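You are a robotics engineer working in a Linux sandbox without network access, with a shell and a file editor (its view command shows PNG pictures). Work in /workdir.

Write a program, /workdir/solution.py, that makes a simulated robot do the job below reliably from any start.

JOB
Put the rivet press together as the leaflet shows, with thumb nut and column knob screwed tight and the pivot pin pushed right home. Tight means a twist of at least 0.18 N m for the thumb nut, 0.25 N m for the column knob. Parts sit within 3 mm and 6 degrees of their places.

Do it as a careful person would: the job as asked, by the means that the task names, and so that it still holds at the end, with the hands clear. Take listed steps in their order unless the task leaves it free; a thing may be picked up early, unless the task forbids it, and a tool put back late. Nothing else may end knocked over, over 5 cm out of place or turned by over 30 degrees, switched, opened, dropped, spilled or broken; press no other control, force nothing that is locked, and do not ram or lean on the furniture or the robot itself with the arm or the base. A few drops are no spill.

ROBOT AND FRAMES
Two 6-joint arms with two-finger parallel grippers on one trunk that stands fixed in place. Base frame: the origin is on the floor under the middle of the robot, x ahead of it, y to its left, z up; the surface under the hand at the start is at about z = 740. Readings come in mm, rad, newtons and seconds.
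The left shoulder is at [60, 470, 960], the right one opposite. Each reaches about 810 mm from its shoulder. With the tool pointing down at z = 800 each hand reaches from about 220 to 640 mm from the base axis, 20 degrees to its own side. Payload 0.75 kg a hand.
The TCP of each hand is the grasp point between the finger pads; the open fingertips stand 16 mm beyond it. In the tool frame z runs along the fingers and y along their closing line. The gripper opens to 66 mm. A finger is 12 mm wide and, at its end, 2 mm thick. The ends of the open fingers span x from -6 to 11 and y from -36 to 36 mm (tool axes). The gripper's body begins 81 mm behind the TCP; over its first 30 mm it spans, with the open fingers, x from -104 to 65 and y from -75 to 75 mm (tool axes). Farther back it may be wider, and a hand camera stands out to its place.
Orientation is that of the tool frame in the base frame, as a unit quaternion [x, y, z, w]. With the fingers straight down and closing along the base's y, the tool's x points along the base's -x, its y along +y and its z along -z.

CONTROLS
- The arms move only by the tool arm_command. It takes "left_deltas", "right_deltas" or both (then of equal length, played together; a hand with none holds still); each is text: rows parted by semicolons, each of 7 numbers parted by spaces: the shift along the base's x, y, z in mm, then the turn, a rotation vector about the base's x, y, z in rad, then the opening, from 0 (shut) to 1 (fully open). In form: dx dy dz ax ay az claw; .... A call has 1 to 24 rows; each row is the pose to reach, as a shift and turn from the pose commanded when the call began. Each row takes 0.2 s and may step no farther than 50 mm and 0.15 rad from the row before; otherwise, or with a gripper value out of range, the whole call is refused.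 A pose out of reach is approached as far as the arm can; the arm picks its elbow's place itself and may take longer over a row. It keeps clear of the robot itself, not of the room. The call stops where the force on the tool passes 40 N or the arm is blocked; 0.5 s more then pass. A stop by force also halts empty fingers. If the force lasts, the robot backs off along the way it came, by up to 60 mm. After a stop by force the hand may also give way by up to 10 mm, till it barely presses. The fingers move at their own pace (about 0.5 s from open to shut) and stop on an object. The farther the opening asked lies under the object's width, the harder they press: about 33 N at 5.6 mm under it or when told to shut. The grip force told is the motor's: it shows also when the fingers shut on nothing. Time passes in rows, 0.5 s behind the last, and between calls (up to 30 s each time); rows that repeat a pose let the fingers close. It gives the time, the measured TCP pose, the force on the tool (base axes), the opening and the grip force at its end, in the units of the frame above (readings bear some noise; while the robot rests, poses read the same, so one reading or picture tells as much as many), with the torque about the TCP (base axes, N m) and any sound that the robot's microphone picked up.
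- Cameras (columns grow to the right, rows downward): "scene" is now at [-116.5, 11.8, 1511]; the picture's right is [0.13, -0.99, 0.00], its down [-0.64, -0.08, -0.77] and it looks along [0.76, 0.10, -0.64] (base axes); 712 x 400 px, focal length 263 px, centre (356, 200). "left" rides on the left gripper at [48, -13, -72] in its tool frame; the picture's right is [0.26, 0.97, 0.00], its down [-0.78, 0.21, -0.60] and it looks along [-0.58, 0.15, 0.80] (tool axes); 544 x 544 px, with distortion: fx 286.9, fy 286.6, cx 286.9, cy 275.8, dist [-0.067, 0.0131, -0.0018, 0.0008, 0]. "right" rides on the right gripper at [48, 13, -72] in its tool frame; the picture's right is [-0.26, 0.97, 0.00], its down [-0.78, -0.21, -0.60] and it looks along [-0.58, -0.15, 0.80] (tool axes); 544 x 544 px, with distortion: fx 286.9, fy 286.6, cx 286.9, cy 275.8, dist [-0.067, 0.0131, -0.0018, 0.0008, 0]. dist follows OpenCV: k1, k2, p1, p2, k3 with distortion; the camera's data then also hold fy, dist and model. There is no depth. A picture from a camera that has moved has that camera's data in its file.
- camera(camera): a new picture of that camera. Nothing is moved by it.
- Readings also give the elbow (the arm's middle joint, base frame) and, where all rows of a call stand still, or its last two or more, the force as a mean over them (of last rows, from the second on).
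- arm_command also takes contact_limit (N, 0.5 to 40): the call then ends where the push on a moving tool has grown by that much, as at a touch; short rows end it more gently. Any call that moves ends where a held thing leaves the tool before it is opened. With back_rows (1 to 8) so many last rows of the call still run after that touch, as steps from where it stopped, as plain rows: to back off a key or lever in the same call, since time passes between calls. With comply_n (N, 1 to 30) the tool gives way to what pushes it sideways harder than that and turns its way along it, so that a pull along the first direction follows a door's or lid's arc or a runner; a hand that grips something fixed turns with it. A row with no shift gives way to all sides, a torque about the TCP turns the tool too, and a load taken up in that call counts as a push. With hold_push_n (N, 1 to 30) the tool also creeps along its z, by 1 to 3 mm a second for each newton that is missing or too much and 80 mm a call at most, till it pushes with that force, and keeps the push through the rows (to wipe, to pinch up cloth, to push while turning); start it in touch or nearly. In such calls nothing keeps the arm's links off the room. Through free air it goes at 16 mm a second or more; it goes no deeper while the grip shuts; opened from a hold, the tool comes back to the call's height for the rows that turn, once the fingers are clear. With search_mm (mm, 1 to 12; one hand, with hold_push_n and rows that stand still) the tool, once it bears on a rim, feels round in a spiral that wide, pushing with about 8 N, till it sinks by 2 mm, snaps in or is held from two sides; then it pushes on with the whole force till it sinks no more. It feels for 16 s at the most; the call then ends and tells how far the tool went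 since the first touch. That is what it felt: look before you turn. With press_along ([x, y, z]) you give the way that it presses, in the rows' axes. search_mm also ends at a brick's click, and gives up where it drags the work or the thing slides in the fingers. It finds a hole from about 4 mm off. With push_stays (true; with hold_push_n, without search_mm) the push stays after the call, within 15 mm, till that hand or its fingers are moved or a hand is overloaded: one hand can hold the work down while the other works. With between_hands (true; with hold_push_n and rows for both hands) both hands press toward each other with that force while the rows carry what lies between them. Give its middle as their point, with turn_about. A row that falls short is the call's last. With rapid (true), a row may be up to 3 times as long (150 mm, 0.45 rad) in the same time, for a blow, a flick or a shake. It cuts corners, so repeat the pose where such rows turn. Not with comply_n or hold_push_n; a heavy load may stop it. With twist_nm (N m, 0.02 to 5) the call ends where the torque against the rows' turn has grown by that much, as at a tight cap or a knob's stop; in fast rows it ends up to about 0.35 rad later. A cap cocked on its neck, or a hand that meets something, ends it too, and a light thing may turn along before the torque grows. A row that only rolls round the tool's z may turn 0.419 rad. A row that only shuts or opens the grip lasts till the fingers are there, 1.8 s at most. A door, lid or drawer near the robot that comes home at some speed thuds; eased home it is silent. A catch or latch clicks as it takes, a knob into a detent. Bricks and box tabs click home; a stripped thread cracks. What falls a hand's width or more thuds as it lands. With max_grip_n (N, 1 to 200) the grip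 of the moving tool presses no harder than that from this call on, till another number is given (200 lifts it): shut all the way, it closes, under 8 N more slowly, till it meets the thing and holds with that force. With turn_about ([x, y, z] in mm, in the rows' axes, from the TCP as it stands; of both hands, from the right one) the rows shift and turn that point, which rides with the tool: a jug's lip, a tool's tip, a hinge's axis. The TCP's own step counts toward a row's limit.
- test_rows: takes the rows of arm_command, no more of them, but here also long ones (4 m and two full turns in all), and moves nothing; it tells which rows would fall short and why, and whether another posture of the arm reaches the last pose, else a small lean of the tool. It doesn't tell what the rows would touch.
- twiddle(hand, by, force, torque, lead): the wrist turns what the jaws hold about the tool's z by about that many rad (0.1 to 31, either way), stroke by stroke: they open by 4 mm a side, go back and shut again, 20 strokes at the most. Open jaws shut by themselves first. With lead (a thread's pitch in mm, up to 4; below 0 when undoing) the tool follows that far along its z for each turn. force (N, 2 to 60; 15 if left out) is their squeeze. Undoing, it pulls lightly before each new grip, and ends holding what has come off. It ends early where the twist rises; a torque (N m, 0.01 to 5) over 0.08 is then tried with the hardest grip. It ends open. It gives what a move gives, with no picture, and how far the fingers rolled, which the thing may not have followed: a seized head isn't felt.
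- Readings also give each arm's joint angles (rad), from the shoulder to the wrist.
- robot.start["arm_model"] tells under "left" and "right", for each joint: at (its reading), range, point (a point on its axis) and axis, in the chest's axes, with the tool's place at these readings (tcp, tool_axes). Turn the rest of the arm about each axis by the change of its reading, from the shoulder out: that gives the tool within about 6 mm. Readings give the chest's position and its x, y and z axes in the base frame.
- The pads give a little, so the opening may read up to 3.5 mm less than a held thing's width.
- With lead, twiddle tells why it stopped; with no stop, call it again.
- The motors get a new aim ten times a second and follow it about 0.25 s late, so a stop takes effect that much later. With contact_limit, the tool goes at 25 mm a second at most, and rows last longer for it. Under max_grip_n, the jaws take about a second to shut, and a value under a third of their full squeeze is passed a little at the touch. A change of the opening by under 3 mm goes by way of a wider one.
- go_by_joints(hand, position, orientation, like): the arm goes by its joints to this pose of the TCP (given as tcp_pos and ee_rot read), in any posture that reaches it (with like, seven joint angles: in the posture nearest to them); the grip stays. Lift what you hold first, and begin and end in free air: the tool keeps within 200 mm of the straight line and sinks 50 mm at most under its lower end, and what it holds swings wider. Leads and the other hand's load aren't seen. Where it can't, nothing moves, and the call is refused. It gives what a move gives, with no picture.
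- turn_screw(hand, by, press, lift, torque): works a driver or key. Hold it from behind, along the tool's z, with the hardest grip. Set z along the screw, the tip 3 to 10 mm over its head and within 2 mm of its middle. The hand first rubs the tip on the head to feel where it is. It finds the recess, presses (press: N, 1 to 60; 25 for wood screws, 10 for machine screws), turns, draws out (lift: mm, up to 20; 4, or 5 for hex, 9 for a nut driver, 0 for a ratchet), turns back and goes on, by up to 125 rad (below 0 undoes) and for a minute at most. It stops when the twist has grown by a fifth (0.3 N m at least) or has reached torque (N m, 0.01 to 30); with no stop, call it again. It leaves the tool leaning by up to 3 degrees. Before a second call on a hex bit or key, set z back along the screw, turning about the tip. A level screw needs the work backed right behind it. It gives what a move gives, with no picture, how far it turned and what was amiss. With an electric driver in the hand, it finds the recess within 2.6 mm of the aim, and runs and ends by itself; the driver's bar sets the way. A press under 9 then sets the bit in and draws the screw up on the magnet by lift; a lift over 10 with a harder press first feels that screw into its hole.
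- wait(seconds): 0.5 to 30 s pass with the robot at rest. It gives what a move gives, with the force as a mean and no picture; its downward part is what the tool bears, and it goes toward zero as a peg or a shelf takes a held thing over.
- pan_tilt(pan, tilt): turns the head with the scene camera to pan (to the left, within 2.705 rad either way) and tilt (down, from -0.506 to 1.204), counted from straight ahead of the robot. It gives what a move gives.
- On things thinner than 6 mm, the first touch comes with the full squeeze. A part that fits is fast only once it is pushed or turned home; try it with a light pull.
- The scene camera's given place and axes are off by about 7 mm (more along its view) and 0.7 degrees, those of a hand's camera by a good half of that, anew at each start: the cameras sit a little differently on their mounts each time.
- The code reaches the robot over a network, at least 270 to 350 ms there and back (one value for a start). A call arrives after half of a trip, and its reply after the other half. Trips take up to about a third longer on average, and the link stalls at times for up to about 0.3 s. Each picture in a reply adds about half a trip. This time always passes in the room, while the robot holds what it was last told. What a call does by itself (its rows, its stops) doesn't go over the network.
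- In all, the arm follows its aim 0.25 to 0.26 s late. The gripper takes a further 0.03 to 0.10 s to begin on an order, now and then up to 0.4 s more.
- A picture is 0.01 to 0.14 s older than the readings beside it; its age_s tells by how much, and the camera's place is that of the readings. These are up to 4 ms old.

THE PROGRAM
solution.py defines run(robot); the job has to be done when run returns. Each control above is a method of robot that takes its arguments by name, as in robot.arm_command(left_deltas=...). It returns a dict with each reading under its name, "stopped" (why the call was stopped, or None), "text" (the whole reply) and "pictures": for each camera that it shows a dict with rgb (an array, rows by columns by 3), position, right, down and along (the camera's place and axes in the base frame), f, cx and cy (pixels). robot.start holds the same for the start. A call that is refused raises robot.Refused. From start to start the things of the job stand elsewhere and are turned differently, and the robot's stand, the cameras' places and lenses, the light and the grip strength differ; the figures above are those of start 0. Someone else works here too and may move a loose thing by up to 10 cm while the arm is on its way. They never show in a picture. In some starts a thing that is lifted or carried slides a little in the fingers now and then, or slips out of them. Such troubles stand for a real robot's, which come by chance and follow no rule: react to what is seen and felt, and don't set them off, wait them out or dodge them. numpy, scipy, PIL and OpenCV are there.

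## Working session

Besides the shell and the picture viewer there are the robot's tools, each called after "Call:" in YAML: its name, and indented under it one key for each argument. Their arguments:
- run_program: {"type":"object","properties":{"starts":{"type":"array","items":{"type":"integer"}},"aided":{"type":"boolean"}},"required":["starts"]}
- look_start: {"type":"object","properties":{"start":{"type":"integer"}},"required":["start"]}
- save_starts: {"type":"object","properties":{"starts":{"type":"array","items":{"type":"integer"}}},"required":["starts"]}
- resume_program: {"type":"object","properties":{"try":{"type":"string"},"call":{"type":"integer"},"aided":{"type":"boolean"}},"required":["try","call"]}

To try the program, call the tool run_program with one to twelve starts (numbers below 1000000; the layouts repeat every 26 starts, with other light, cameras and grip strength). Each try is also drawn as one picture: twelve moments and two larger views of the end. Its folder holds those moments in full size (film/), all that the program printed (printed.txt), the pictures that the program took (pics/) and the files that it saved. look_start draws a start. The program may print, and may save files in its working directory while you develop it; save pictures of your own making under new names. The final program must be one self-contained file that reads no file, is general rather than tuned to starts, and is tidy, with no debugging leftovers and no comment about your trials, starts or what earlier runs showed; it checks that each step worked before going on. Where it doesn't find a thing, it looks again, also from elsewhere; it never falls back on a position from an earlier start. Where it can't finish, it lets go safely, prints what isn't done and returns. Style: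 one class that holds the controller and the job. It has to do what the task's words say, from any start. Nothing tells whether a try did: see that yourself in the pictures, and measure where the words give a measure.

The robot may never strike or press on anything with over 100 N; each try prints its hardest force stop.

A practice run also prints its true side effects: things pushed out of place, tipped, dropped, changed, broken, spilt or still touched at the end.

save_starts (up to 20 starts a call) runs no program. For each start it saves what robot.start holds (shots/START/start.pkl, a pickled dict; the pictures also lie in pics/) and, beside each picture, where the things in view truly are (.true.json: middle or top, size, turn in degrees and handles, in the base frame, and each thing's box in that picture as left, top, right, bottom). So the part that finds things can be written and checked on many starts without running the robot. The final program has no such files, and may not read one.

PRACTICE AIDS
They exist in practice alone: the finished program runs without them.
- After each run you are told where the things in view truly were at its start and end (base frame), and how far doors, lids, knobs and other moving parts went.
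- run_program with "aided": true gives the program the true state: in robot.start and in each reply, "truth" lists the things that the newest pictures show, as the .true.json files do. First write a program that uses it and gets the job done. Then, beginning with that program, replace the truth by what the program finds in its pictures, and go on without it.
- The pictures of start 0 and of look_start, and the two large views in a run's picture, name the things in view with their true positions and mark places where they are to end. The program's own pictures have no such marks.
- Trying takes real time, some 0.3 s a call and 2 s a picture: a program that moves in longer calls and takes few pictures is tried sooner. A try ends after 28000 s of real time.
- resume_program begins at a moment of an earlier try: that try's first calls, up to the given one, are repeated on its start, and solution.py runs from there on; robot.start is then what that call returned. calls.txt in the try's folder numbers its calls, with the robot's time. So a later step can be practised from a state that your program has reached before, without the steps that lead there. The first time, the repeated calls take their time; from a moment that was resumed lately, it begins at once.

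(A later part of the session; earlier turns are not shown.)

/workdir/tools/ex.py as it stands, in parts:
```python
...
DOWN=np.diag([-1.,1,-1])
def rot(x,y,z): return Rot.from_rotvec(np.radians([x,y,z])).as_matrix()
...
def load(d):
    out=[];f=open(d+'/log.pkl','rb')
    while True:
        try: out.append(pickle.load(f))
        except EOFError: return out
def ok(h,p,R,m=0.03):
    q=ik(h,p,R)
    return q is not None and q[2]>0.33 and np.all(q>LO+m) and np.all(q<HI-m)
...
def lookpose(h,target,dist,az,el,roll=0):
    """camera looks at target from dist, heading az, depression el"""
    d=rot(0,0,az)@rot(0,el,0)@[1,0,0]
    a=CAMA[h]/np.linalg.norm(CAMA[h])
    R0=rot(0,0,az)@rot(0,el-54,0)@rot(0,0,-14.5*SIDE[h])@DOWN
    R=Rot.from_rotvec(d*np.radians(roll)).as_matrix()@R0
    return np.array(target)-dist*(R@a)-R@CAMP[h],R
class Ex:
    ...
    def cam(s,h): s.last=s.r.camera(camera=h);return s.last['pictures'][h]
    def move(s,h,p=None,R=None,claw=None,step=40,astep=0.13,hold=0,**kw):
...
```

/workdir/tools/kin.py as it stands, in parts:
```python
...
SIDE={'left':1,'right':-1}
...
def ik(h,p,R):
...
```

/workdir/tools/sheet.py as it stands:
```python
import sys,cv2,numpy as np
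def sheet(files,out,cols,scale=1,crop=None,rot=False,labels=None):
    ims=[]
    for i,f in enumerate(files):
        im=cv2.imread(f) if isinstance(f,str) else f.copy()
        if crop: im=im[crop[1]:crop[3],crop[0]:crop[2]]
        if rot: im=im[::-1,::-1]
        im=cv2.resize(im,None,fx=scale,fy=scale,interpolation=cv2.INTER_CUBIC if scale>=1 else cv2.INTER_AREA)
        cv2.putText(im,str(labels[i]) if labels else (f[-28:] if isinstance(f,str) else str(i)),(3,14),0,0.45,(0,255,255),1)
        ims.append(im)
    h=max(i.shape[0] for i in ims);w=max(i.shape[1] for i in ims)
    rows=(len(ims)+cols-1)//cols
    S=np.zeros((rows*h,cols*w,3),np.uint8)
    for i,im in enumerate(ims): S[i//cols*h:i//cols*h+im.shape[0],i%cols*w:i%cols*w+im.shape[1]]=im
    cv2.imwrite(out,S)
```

View /workdir/v/a.png

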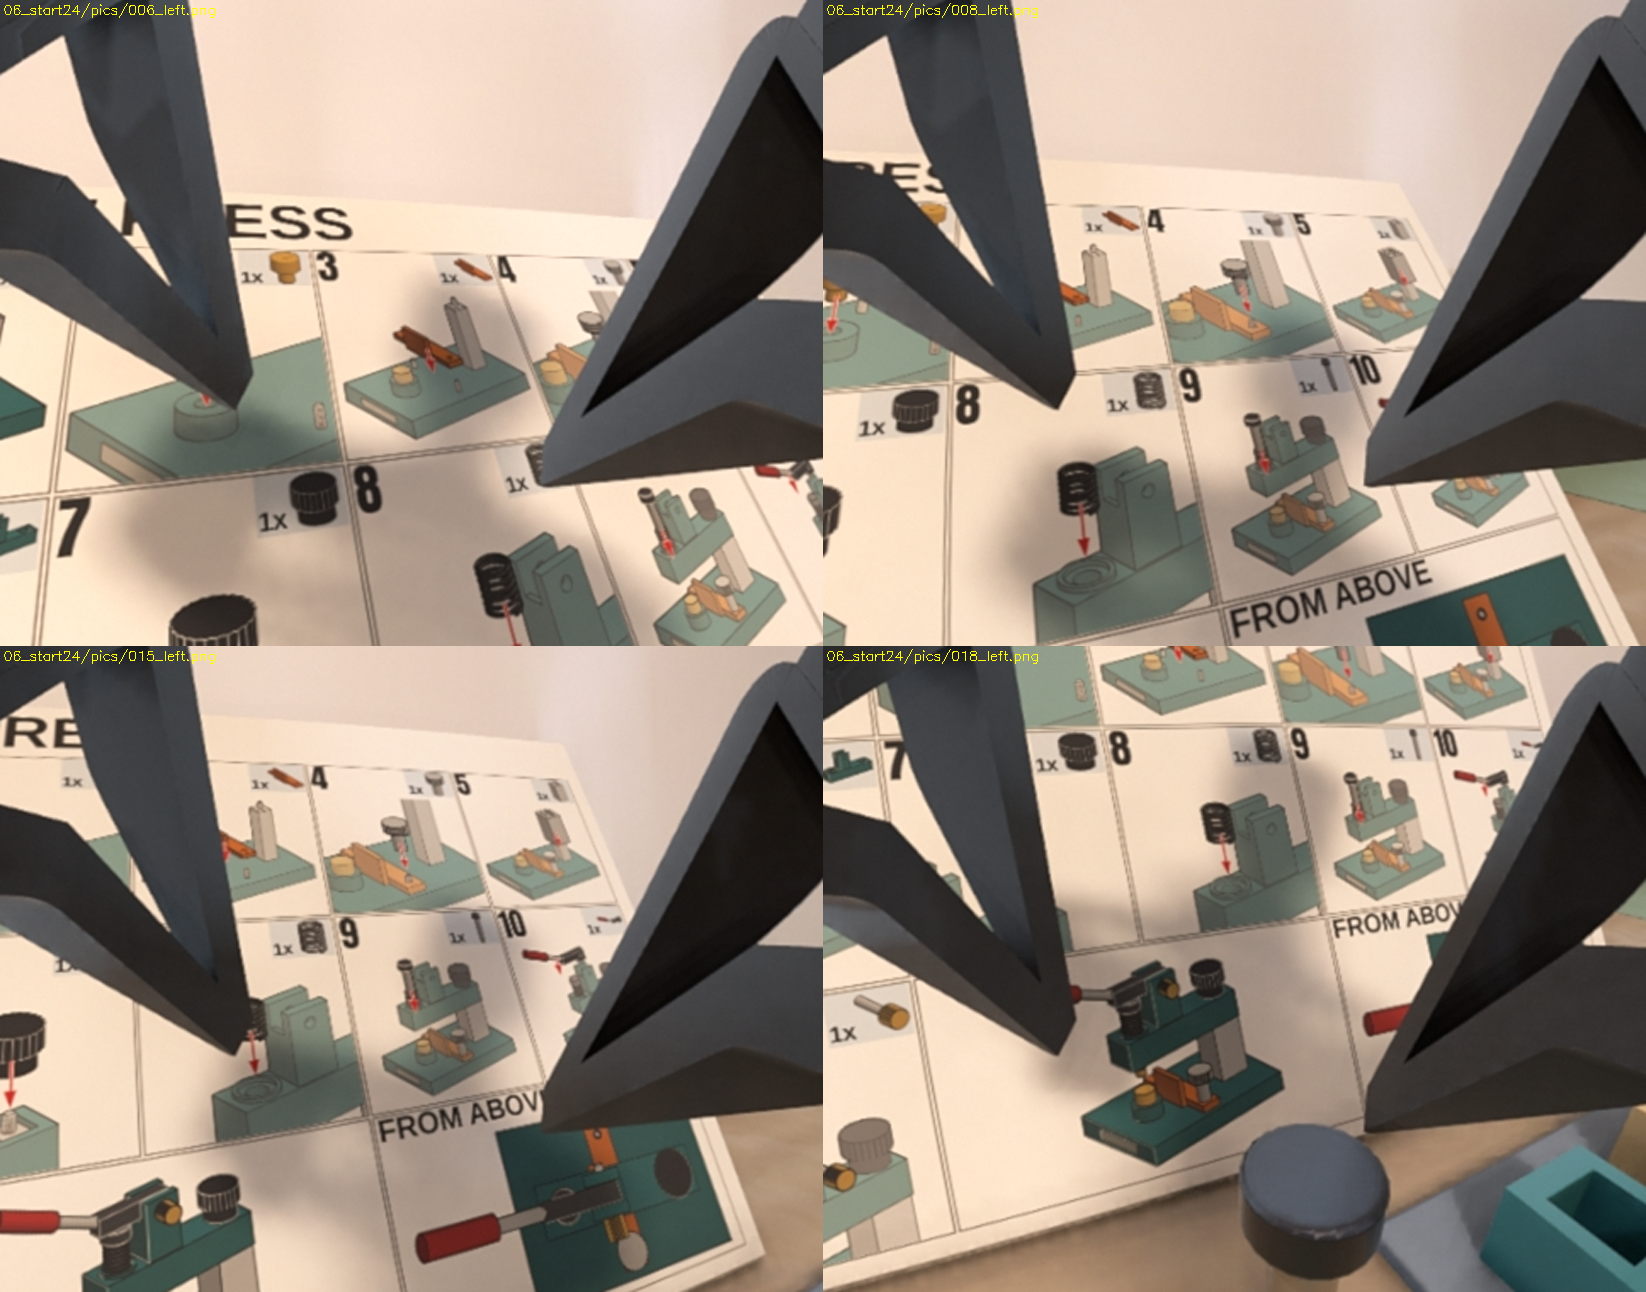

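```bash
cd /workdir; cat >> tools/ex.py <<'E'
def grid(a,b,step=15):
    return np.stack(np.meshgrid(*[np.linspace(x,y,max(2,int((y-x)/step)+2)) for x,y in zip(a,b)]),-1).reshape(-1,3)
GP=np.vstack([grid([-104,-75,-111],[65,75,-81]),grid([-6,-38,-20],[11,38,16],8),grid([-20,-55,-81],[25,55,-20]),grid([-40,-40,-230],[40,40,-111]),grid([35,-35,-85],[70,35,-60])])
def clear(p,R,things,m=12):
    X=GP@R.T+p
    if X[:,2].min()<740+m: return False
    if np.any((X[:,0]<230)&(X[:,2]<860)): return False
    for t in things:
        if 'size' not in t: continue
        L=(X-t['centre'])@rot(0,0,t['yaw']);sz=np.array(t['size'][:2])/2
        if t['tilt']>30: sz=np.full(2,max(t['size'])/2)
        if np.any((abs(L[:,0])<sz[0]+m)&(abs(L[:,1])<sz[1]+m)&(X[:,2]<t['foot_top_z'][1]+m)): return False
    return True
def pathok(h,a,b,things):
    w=Rot.from_matrix(b[1]@a[1].T).as_rotvec();qp=None
    for t in np.linspace(0,1,25):
        p=a[0]+(b[0]-a[0])*t;R=Rot.from_rotvec(w*t).as_matrix()@a[1]
        if not ok(h,p,R) or not clear(p,R,things): return False
        q=ik(h,p,R)
        if qp is not None and abs(q-qp).max()>0.5: return False
        qp=q
    return True
def home(h,z=1000):
    return np.array([400,330*SIDE[h],z*1.]),rot(0,0,-22*SIDE[h])@DOWN
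def goto(e,h,b,things):
    a=e.cmd[h]
    up=lambda x,d:(x[0]+[0,0,d],x[1])
    back=lambda x,d:(x[0]-d*x[1][:,2],x[1])
    for way in ([b],[up(a,60),up(b,60),b],[back(a,80),back(b,80),b],[up(a,60),home(h),up(b,60),b],[back(a,80),home(h),back(b,80),b],[home(h),b]):
        if all(pathok(h,x,y,things) for x,y in zip([a]+way,way)):
            for x in way: e.move(h,*x)
            return True
    return False
def alltruth(s):
    import json,glob
    T={}
    for f in glob.glob(f'/workdir/shots/{s%26}/pics/*.true.json'):
        for t in json.load(open(f))['things']: T[t['name']]=t
    return T
E
cat > solution.py <<'E'
import sys,os
sys.path.insert(0,'/workdir/tools')
from ex import *
def run(robot):
    e=Ex(robot)
    S=int(os.getcwd().split('start')[-1].split('_')[0])
    T=alltruth(S)
    e.move('right',*home('right'));e.move('left',*home('left'))
    e.cam('scene')
    for t in e.last['truth']: T[t['name']]=t
    jobs={20:[('left',n) for n in('press foot','column spacer','edge guide','thumb nut')],
          10:[('left',n) for n in('brass die','column spacer','edge guide','column knob','thumb nut')],
          8:[('right',n) for n in('press head','return spring','press ram','press lever','pivot pin')]}[S]
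    for h,n in jobs:
        t=T[n];c=np.array(t['centre']);az0=np.degrees(np.arctan2(c[1]-470*SIDE[h],c[0]-60));k=0
        d0=max(115,max(t['size'])*0.95+45)
        for daz,el in ((0,85),(0,55),(0,28),(60,35),(100,35),(150,60),(-150,60),(-100,35),(-60,35)):
            for d in (d0,d0*1.2,d0*1.5,d0*1.9):
                b=lookpose(h,c,d,az0+daz,el)
                if ok(h,*b) and clear(*b,T.values()) and goto(e,h,b,T.values()):
                    e.cam(h);print(n,daz,el,round(d),len(open('log.pkl','rb').read(0)));break
E
```

```text
(no output)
```

Call:
run_program:
  starts: [20,10,8]
  aided: true

```text
start 20: the program ran to its end; ended at 141 s after 83 calls; force stops 0; side effects: none; picture: runs/007_start20/film.png
truly, at the start (base frame, mm): press foot middle [403.0, 186.0, 805.0], turned -8.0 degrees; brass die middle [636.0, 491.0, 763.0], turned -97.0 degrees; edge guide middle [548.0, 238.0, 756.0], turned -80.0 degrees; column spacer middle [385.0, 537.0, 758.0], turned -144.0 degrees; press head middle [324.0, -19.0, 784.0], turned -19.0 degrees; return spring middle [579.0, 141.0, 753.0], turned -9.0 degrees; press ram middle [650.0, 143.0, 785.0], turned 76.0 degrees; press lever middle [543.0, -145.0, 785.0], turned -90.0 degrees; pivot pin middle [478.0, -59.0, 765.0], turned 156.0 degrees; thumb nut middle [561.0, 359.0, 767.0], turned 45.0 degrees; column knob middle [663.0, 222.0, 755.0], turned 82.0 degrees; ram board middle [543.0, -70.0, 759.0], turned -90.0 degrees; die board middle [548.0, 453.0, 750.0], turned -85.0 degrees
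truly, at the end (base frame, mm): press foot middle [403.0, 186.0, 805.0], turned -8.0 degrees; brass die middle [636.0, 491.0, 763.0], turned -97.0 degrees; edge guide middle [548.0, 238.0, 756.0], turned -80.0 degrees; column spacer middle [385.0, 537.0, 758.0], turned -144.0 degrees; press head middle [324.0, -19.0, 784.0], turned -19.0 degrees; return spring middle [579.0, 141.0, 753.0], turned -9.0 degrees; press ram middle [650.0, 143.0, 785.0], turned 76.0 degrees; press lever middle [543.0, -145.0, 785.0], turned -90.0 degrees; pivot pin middle [478.0, -59.0, 765.0], turned 156.0 degrees; thumb nut middle [561.0, 359.0, 767.0], turned 45.0 degrees; column knob middle [663.0, 222.0, 755.0], turned 82.0 degrees; die board middle [548.0, 453.0, 750.0], turned -85.0 degrees; leaflet middle [808.0, 172.0, 873.0], turned -89.0 degrees; ram board middle [543.0, -70.0, 759.0], turned -90.0 degrees
press foot 0 85 216 0
press foot 0 55 216 0
press foot 0 28 259 0
press foot 60 35 216 0
press foot 100 35 259 0
press foot 150 60 216 0
press foot -100 35 259 0
press foot -60 35 259 0
column spacer 0 85 172 0
column spacer 0 55 172 0
column spacer 60 35 172 0
column spacer 100 35 172 0
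column spacer 150 60 172 0
column spacer -150 60 172 0
column spacer -100 35 172 0
column spacer -60 35 218 0
edge guide 0 55 277 0
edge guide 150 60 175 0
edge guide -150 60 175 0
edge guide -100 35 175 0
edge guide -60 35 175 0
thumb nut 0 55 172 0
thumb nut 0 28 172 0
thumb nut 100 35 218 0
thumb nut 150 60 172 0
thumb nut -150 60 172 0
thumb nut -100 35 172 0
thumb nut -60 35 172 0

start 10: the program ran to its end; ended at 187 s after 101 calls; force stops 0; side effects: none; picture: runs/007_start10/film.png
truly, at the start (base frame, mm): press foot middle [392.0, 72.0, 805.0], turned -117.0 degrees; brass die middle [408.0, 409.0, 754.0], turned 76.0 degrees; edge guide middle [383.0, 278.0, 756.0], turned -150.0 degrees; column spacer middle [467.0, 459.0, 781.0], turned -45.0 degrees; press head middle [607.0, 81.0, 784.0], turned -12.0 degrees; return spring middle [543.0, -99.0, 762.0], turned 127.0 degrees; press ram middle [496.0, -362.0, 785.0], turned -4.0 degrees; press lever middle [543.0, -245.0, 785.0], turned -90.0 degrees; pivot pin middle [478.0, -159.0, 765.0], turned 156.0 degrees; thumb nut middle [512.0, 250.0, 767.0], turned 138.0 degrees; column knob middle [569.0, 365.0, 764.0], turned 52.0 degrees; die board middle [554.0, 352.0, 750.0], turned -91.0 degrees; ram board middle [543.0, -170.0, 759.0], turned -90.0 degrees; leaflet middle [802.0, 151.0, 873.0], turned -89.0 degrees
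truly, at the end (base frame, mm): press foot middle [392.0, 72.0, 805.0], turned -117.0 degrees; brass die middle [408.0, 409.0, 754.0], turned 76.0 degrees; edge guide middle [383.0, 278.0, 756.0], turned -150.0 degrees; column spacer middle [467.0, 459.0, 781.0], turned -45.0 degrees; press head middle [607.0, 81.0, 784.0], turned -12.0 degrees; return spring middle [543.0, -99.0, 762.0], turned 127.0 degrees; press ram middle [496.0, -362.0, 785.0], turned -4.0 degrees; press lever middle [543.0, -245.0, 785.0], turned -90.0 degrees; pivot pin middle [478.0, -159.0, 765.0], turned 156.0 degrees; thumb nut middle [512.0, 250.0, 767.0], turned 138.0 degrees; column knob middle [569.0, 365.0, 764.0], turned 52.0 degrees; die board middle [554.0, 352.0, 750.0], turned -91.0 degrees; leaflet middle [802.0, 151.0, 873.0], turned -89.0 degrees; ram board middle [543.0, -170.0, 759.0], turned -90.0 degrees
brass die 0 85 172 0
brass die 0 55 172 0
brass die 60 35 138 0
brass die 100 35 218 0
brass die 150 60 172 0
brass die -150 60 218 0
brass die -60 35 172 0
column spacer 0 85 172 0
column spacer 0 55 172 0
column spacer 0 28 172 0
column spacer 60 35 138 0
column spacer 100 35 172 0
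column spacer 150 60 172 0
column spacer -150 60 172 0
column spacer -100 35 172 0
column spacer -60 35 172 0
edge guide 0 85 146 0
edge guide 0 55 146 0
edge guide 150 60 146 0
edge guide -150 60 146 0
edge guide -100 35 175 0
edge guide -60 35 175 0
column knob 0 55 172 0
column knob 60 35 172 0
column knob 100 35 172 0
column knob -150 60 172 0
column knob -100 35 172 0
thumb nut 0 85 172 0
thumb nut 0 55 172 0
thumb nut 0 28 218 0
thumb nut 150 60 172 0
thumb nut -150 60 172 0
thumb nut -100 35 172 0
thumb nut -60 35 172 0

start 8: the program ran to its end; ended at 166 s after 92 calls; force stops 0; side effects: none; picture: runs/007_start8/film.png
truly, at the start (base frame, mm): press foot middle [580.0, -76.0, 805.0], turned -94.0 degrees; brass die middle [458.0, 339.0, 754.0], turned 145.0 degrees; edge guide middle [443.0, 228.0, 766.0], turned -141.0 degrees; column spacer middle [597.0, 359.0, 758.0], turned 63.0 degrees; press head middle [453.0, -169.0, 784.0], turned -90.0 degrees; return spring middle [445.0, -121.0, 753.0], turned 59.0 degrees; press ram middle [492.0, -249.0, 794.0], turned 130.0 degrees; press lever middle [535.0, -404.0, 785.0], turned -93.0 degrees; pivot pin middle [474.0, -314.0, 765.0], turned 156.0 degrees; thumb nut middle [510.0, 26.0, 758.0], turned 134.0 degrees; column knob middle [590.0, 27.0, 755.0], turned 89.0 degrees; ram board middle [539.0, -329.0, 759.0], turned -93.0 degrees; die board middle [543.0, 180.0, 750.0], turned -90.0 degrees
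truly, at the end (base frame, mm): press foot middle [580.0, -76.0, 805.0], turned -94.0 degrees; brass die middle [458.0, 339.0, 754.0], turned 145.0 degrees; edge guide middle [443.0, 228.0, 766.0], turned -141.0 degrees; column spacer middle [597.0, 359.0, 758.0], turned 63.0 degrees; press head middle [453.0, -169.0, 784.0], turned -90.0 degrees; return spring middle [445.0, -121.0, 753.0], turned 59.0 degrees; press ram middle [492.0, -249.0, 794.0], turned 130.0 degrees; press lever middle [535.0, -404.0, 785.0], turned -93.0 degrees; pivot pin middle [474.0, -314.0, 765.0], turned 156.0 degrees; thumb nut middle [510.0, 26.0, 758.0], turned 134.0 degrees; column knob middle [590.0, 27.0, 755.0], turned 89.0 degrees; ram board middle [539.0, -329.0, 759.0], turned -93.0 degrees; die board middle [543.0, 180.0, 750.0], turned -90.0 degrees; navy mesh sample middle [259.0, 655.0, 757.0]; leaflet middle [802.0, -97.0, 873.0], turned -89.0 degrees; beige mesh sample middle [538.0, 659.0, 756.0]
press head 0 85 184 0
press head 0 55 184 0
press head 0 28 220 0
press head 60 35 276 0
press head 100 35 276 0
press head 150 60 276 0
press head -150 60 276 0
press head -100 35 220 0
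press head -60 35 220 0
return spring 0 55 218 0
return spring -100 35 172 0
return spring -60 35 218 0
press ram 0 85 196 0
press ram 0 55 157 0
press ram 0 28 157 0
press ram 60 35 157 0
press ram 100 35 157 0
press ram 150 60 196 0
press ram -150 60 196 0
press ram -60 35 248 0
press lever 0 85 201 0
press lever 0 55 201 0
press lever 0 28 241 0
press lever 60 35 201 0
press lever 100 35 201 0
press lever 150 60 201 0
press lever -150 60 201 0
press lever -100 35 201 0
press lever -60 35 201 0
pivot pin 0 85 172 0
pivot pin 0 55 172 0
pivot pin 0 28 218 0
pivot pin 150 60 172 0
pivot pin -150 60 218 0
pivot pin -60 35 218 0
```

```bash
ls /workdir/runs
```

```text
002_start1
004_start1
005_start1
006_start24
007_start10
007_start20
007_start8
```

```bash
cd /workdir; cat > tools/pv.py <<'E'
import sys;sys.path.insert(0,'/workdir/tools')
from ex import *
from sheet import *
def pics(d):
    out=[]
    for i,(n,k,r) in enumerate(load(d)):
        if n=='camera': 
            p=dict(r['pictures'][k['camera']]);p['name']=k['camera'];p['r']=r;p['i']=i;out.append(p)
    return out
def show(ps,out,cols,half=140,scale=2,labels=None,cy=275):
    ims=[p['rgb'][max(0,cy-half):cy+half,max(0,287-half):287+half,::-1][::-1,::-1] for p in ps]
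    sheet(ims,out,cols,scale,labels=labels or [p['i'] for p in ps])
E
python3 -c "
import sys;sys.path.insert(0,'tools')
from pv import *
P=pics('runs/007_start20')[1:]
show(P[:8],'v/a.png',4,170,1.45)
"
```

```text
(no output)
```

View /workdir/v/a.png

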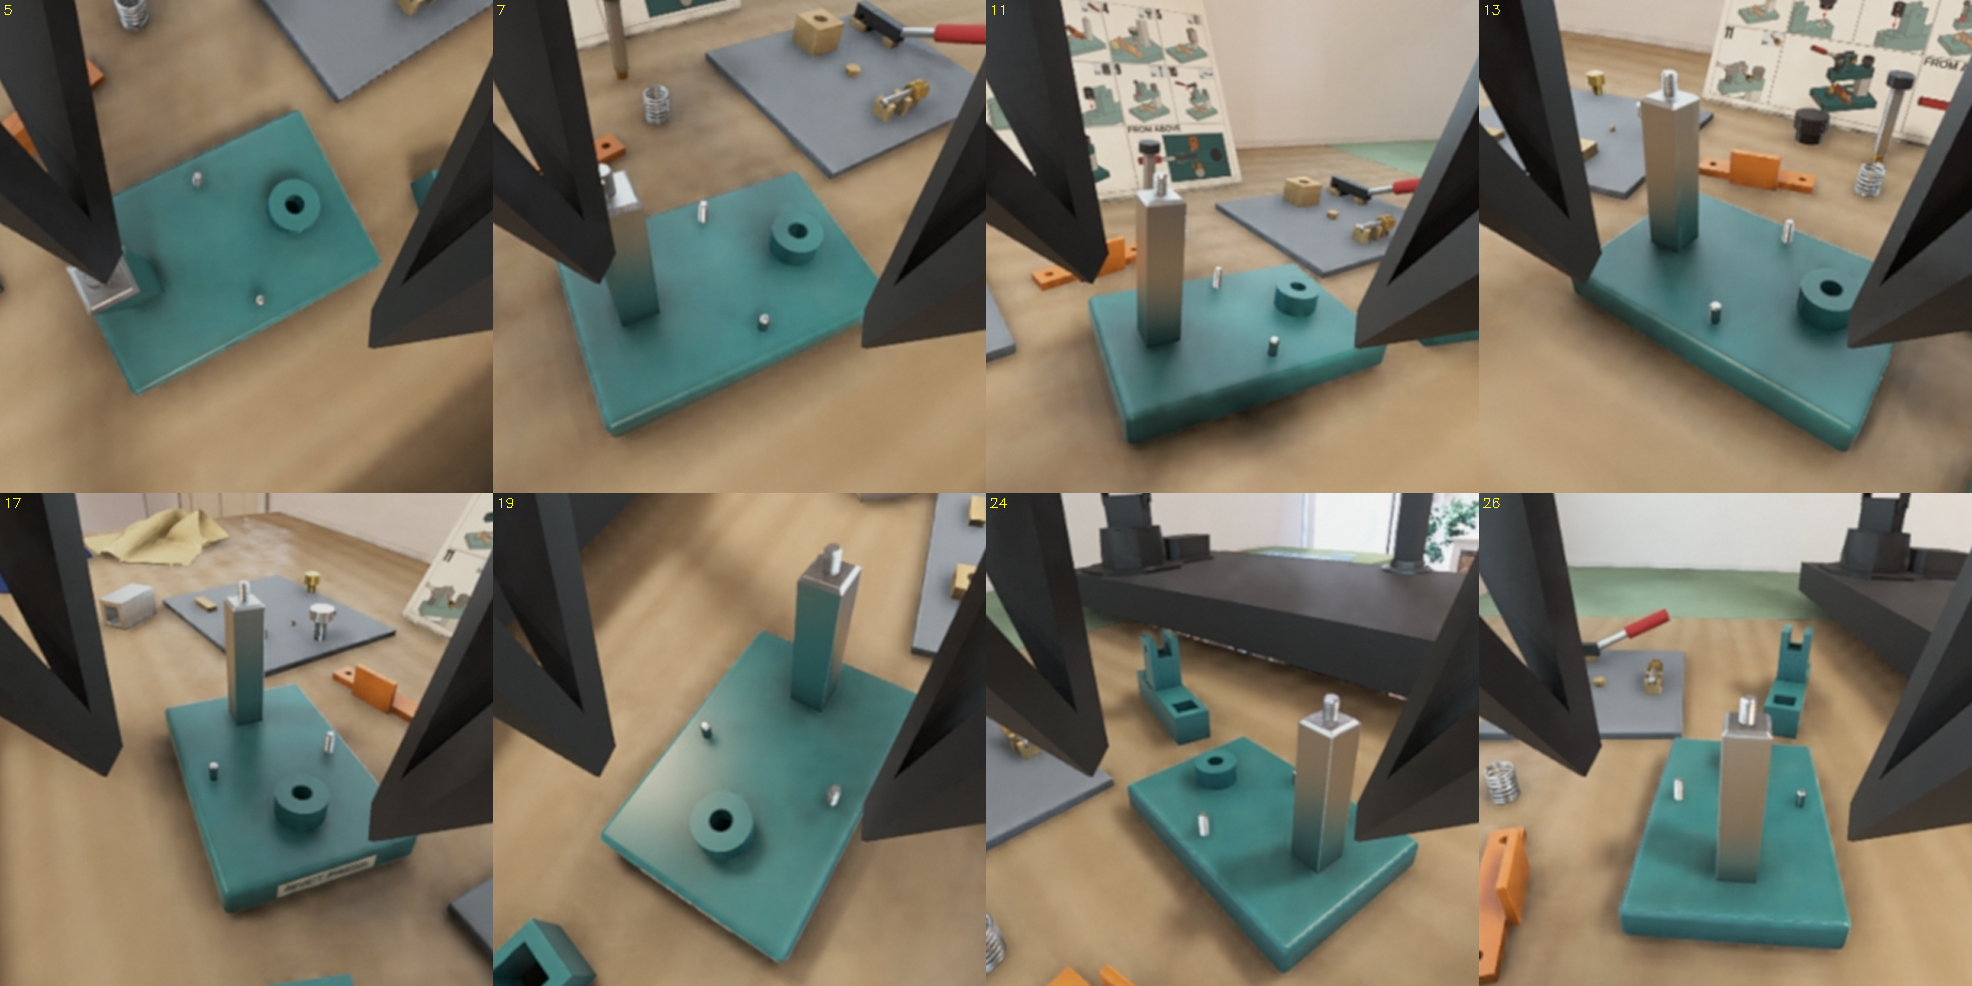

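```bash
cd /workdir; python3 -c "
import sys;sys.path.insert(0,'tools')
from pv import *
P=pics('runs/007_start10')[1:]
Q=pics('runs/007_start20')[1:]
S=[P[i] for i in (0,1,2,6, 7,8,10,13, 16,17,19,21, 22,23,24,26, 27,28,29,33)]+[Q[i] for i in (9,10,11,14)]
show(S,'v/a.png',6,82,2)
P=pics('runs/007_start8')[1:]
S=[P[i] for i in (0,1,2,3,7,8, 10,12,13,14,15,16, 20,21,22,23,24,27, 29,30,31,32,33,34)]
ims=[]
for k,p in enumerate(S):
    h=[110,70,110,55][k//6]
    ims.append(cv2.resize(p['rgb'][275-h:275+h,287-h:287+h,::-1][::-1,::-1],(328,328),interpolation=cv2.INTER_CUBIC))
sheet(ims,'v/b.png',6,1,labels=[p['i'] for p in S])
"
```

```text
(no output)
```

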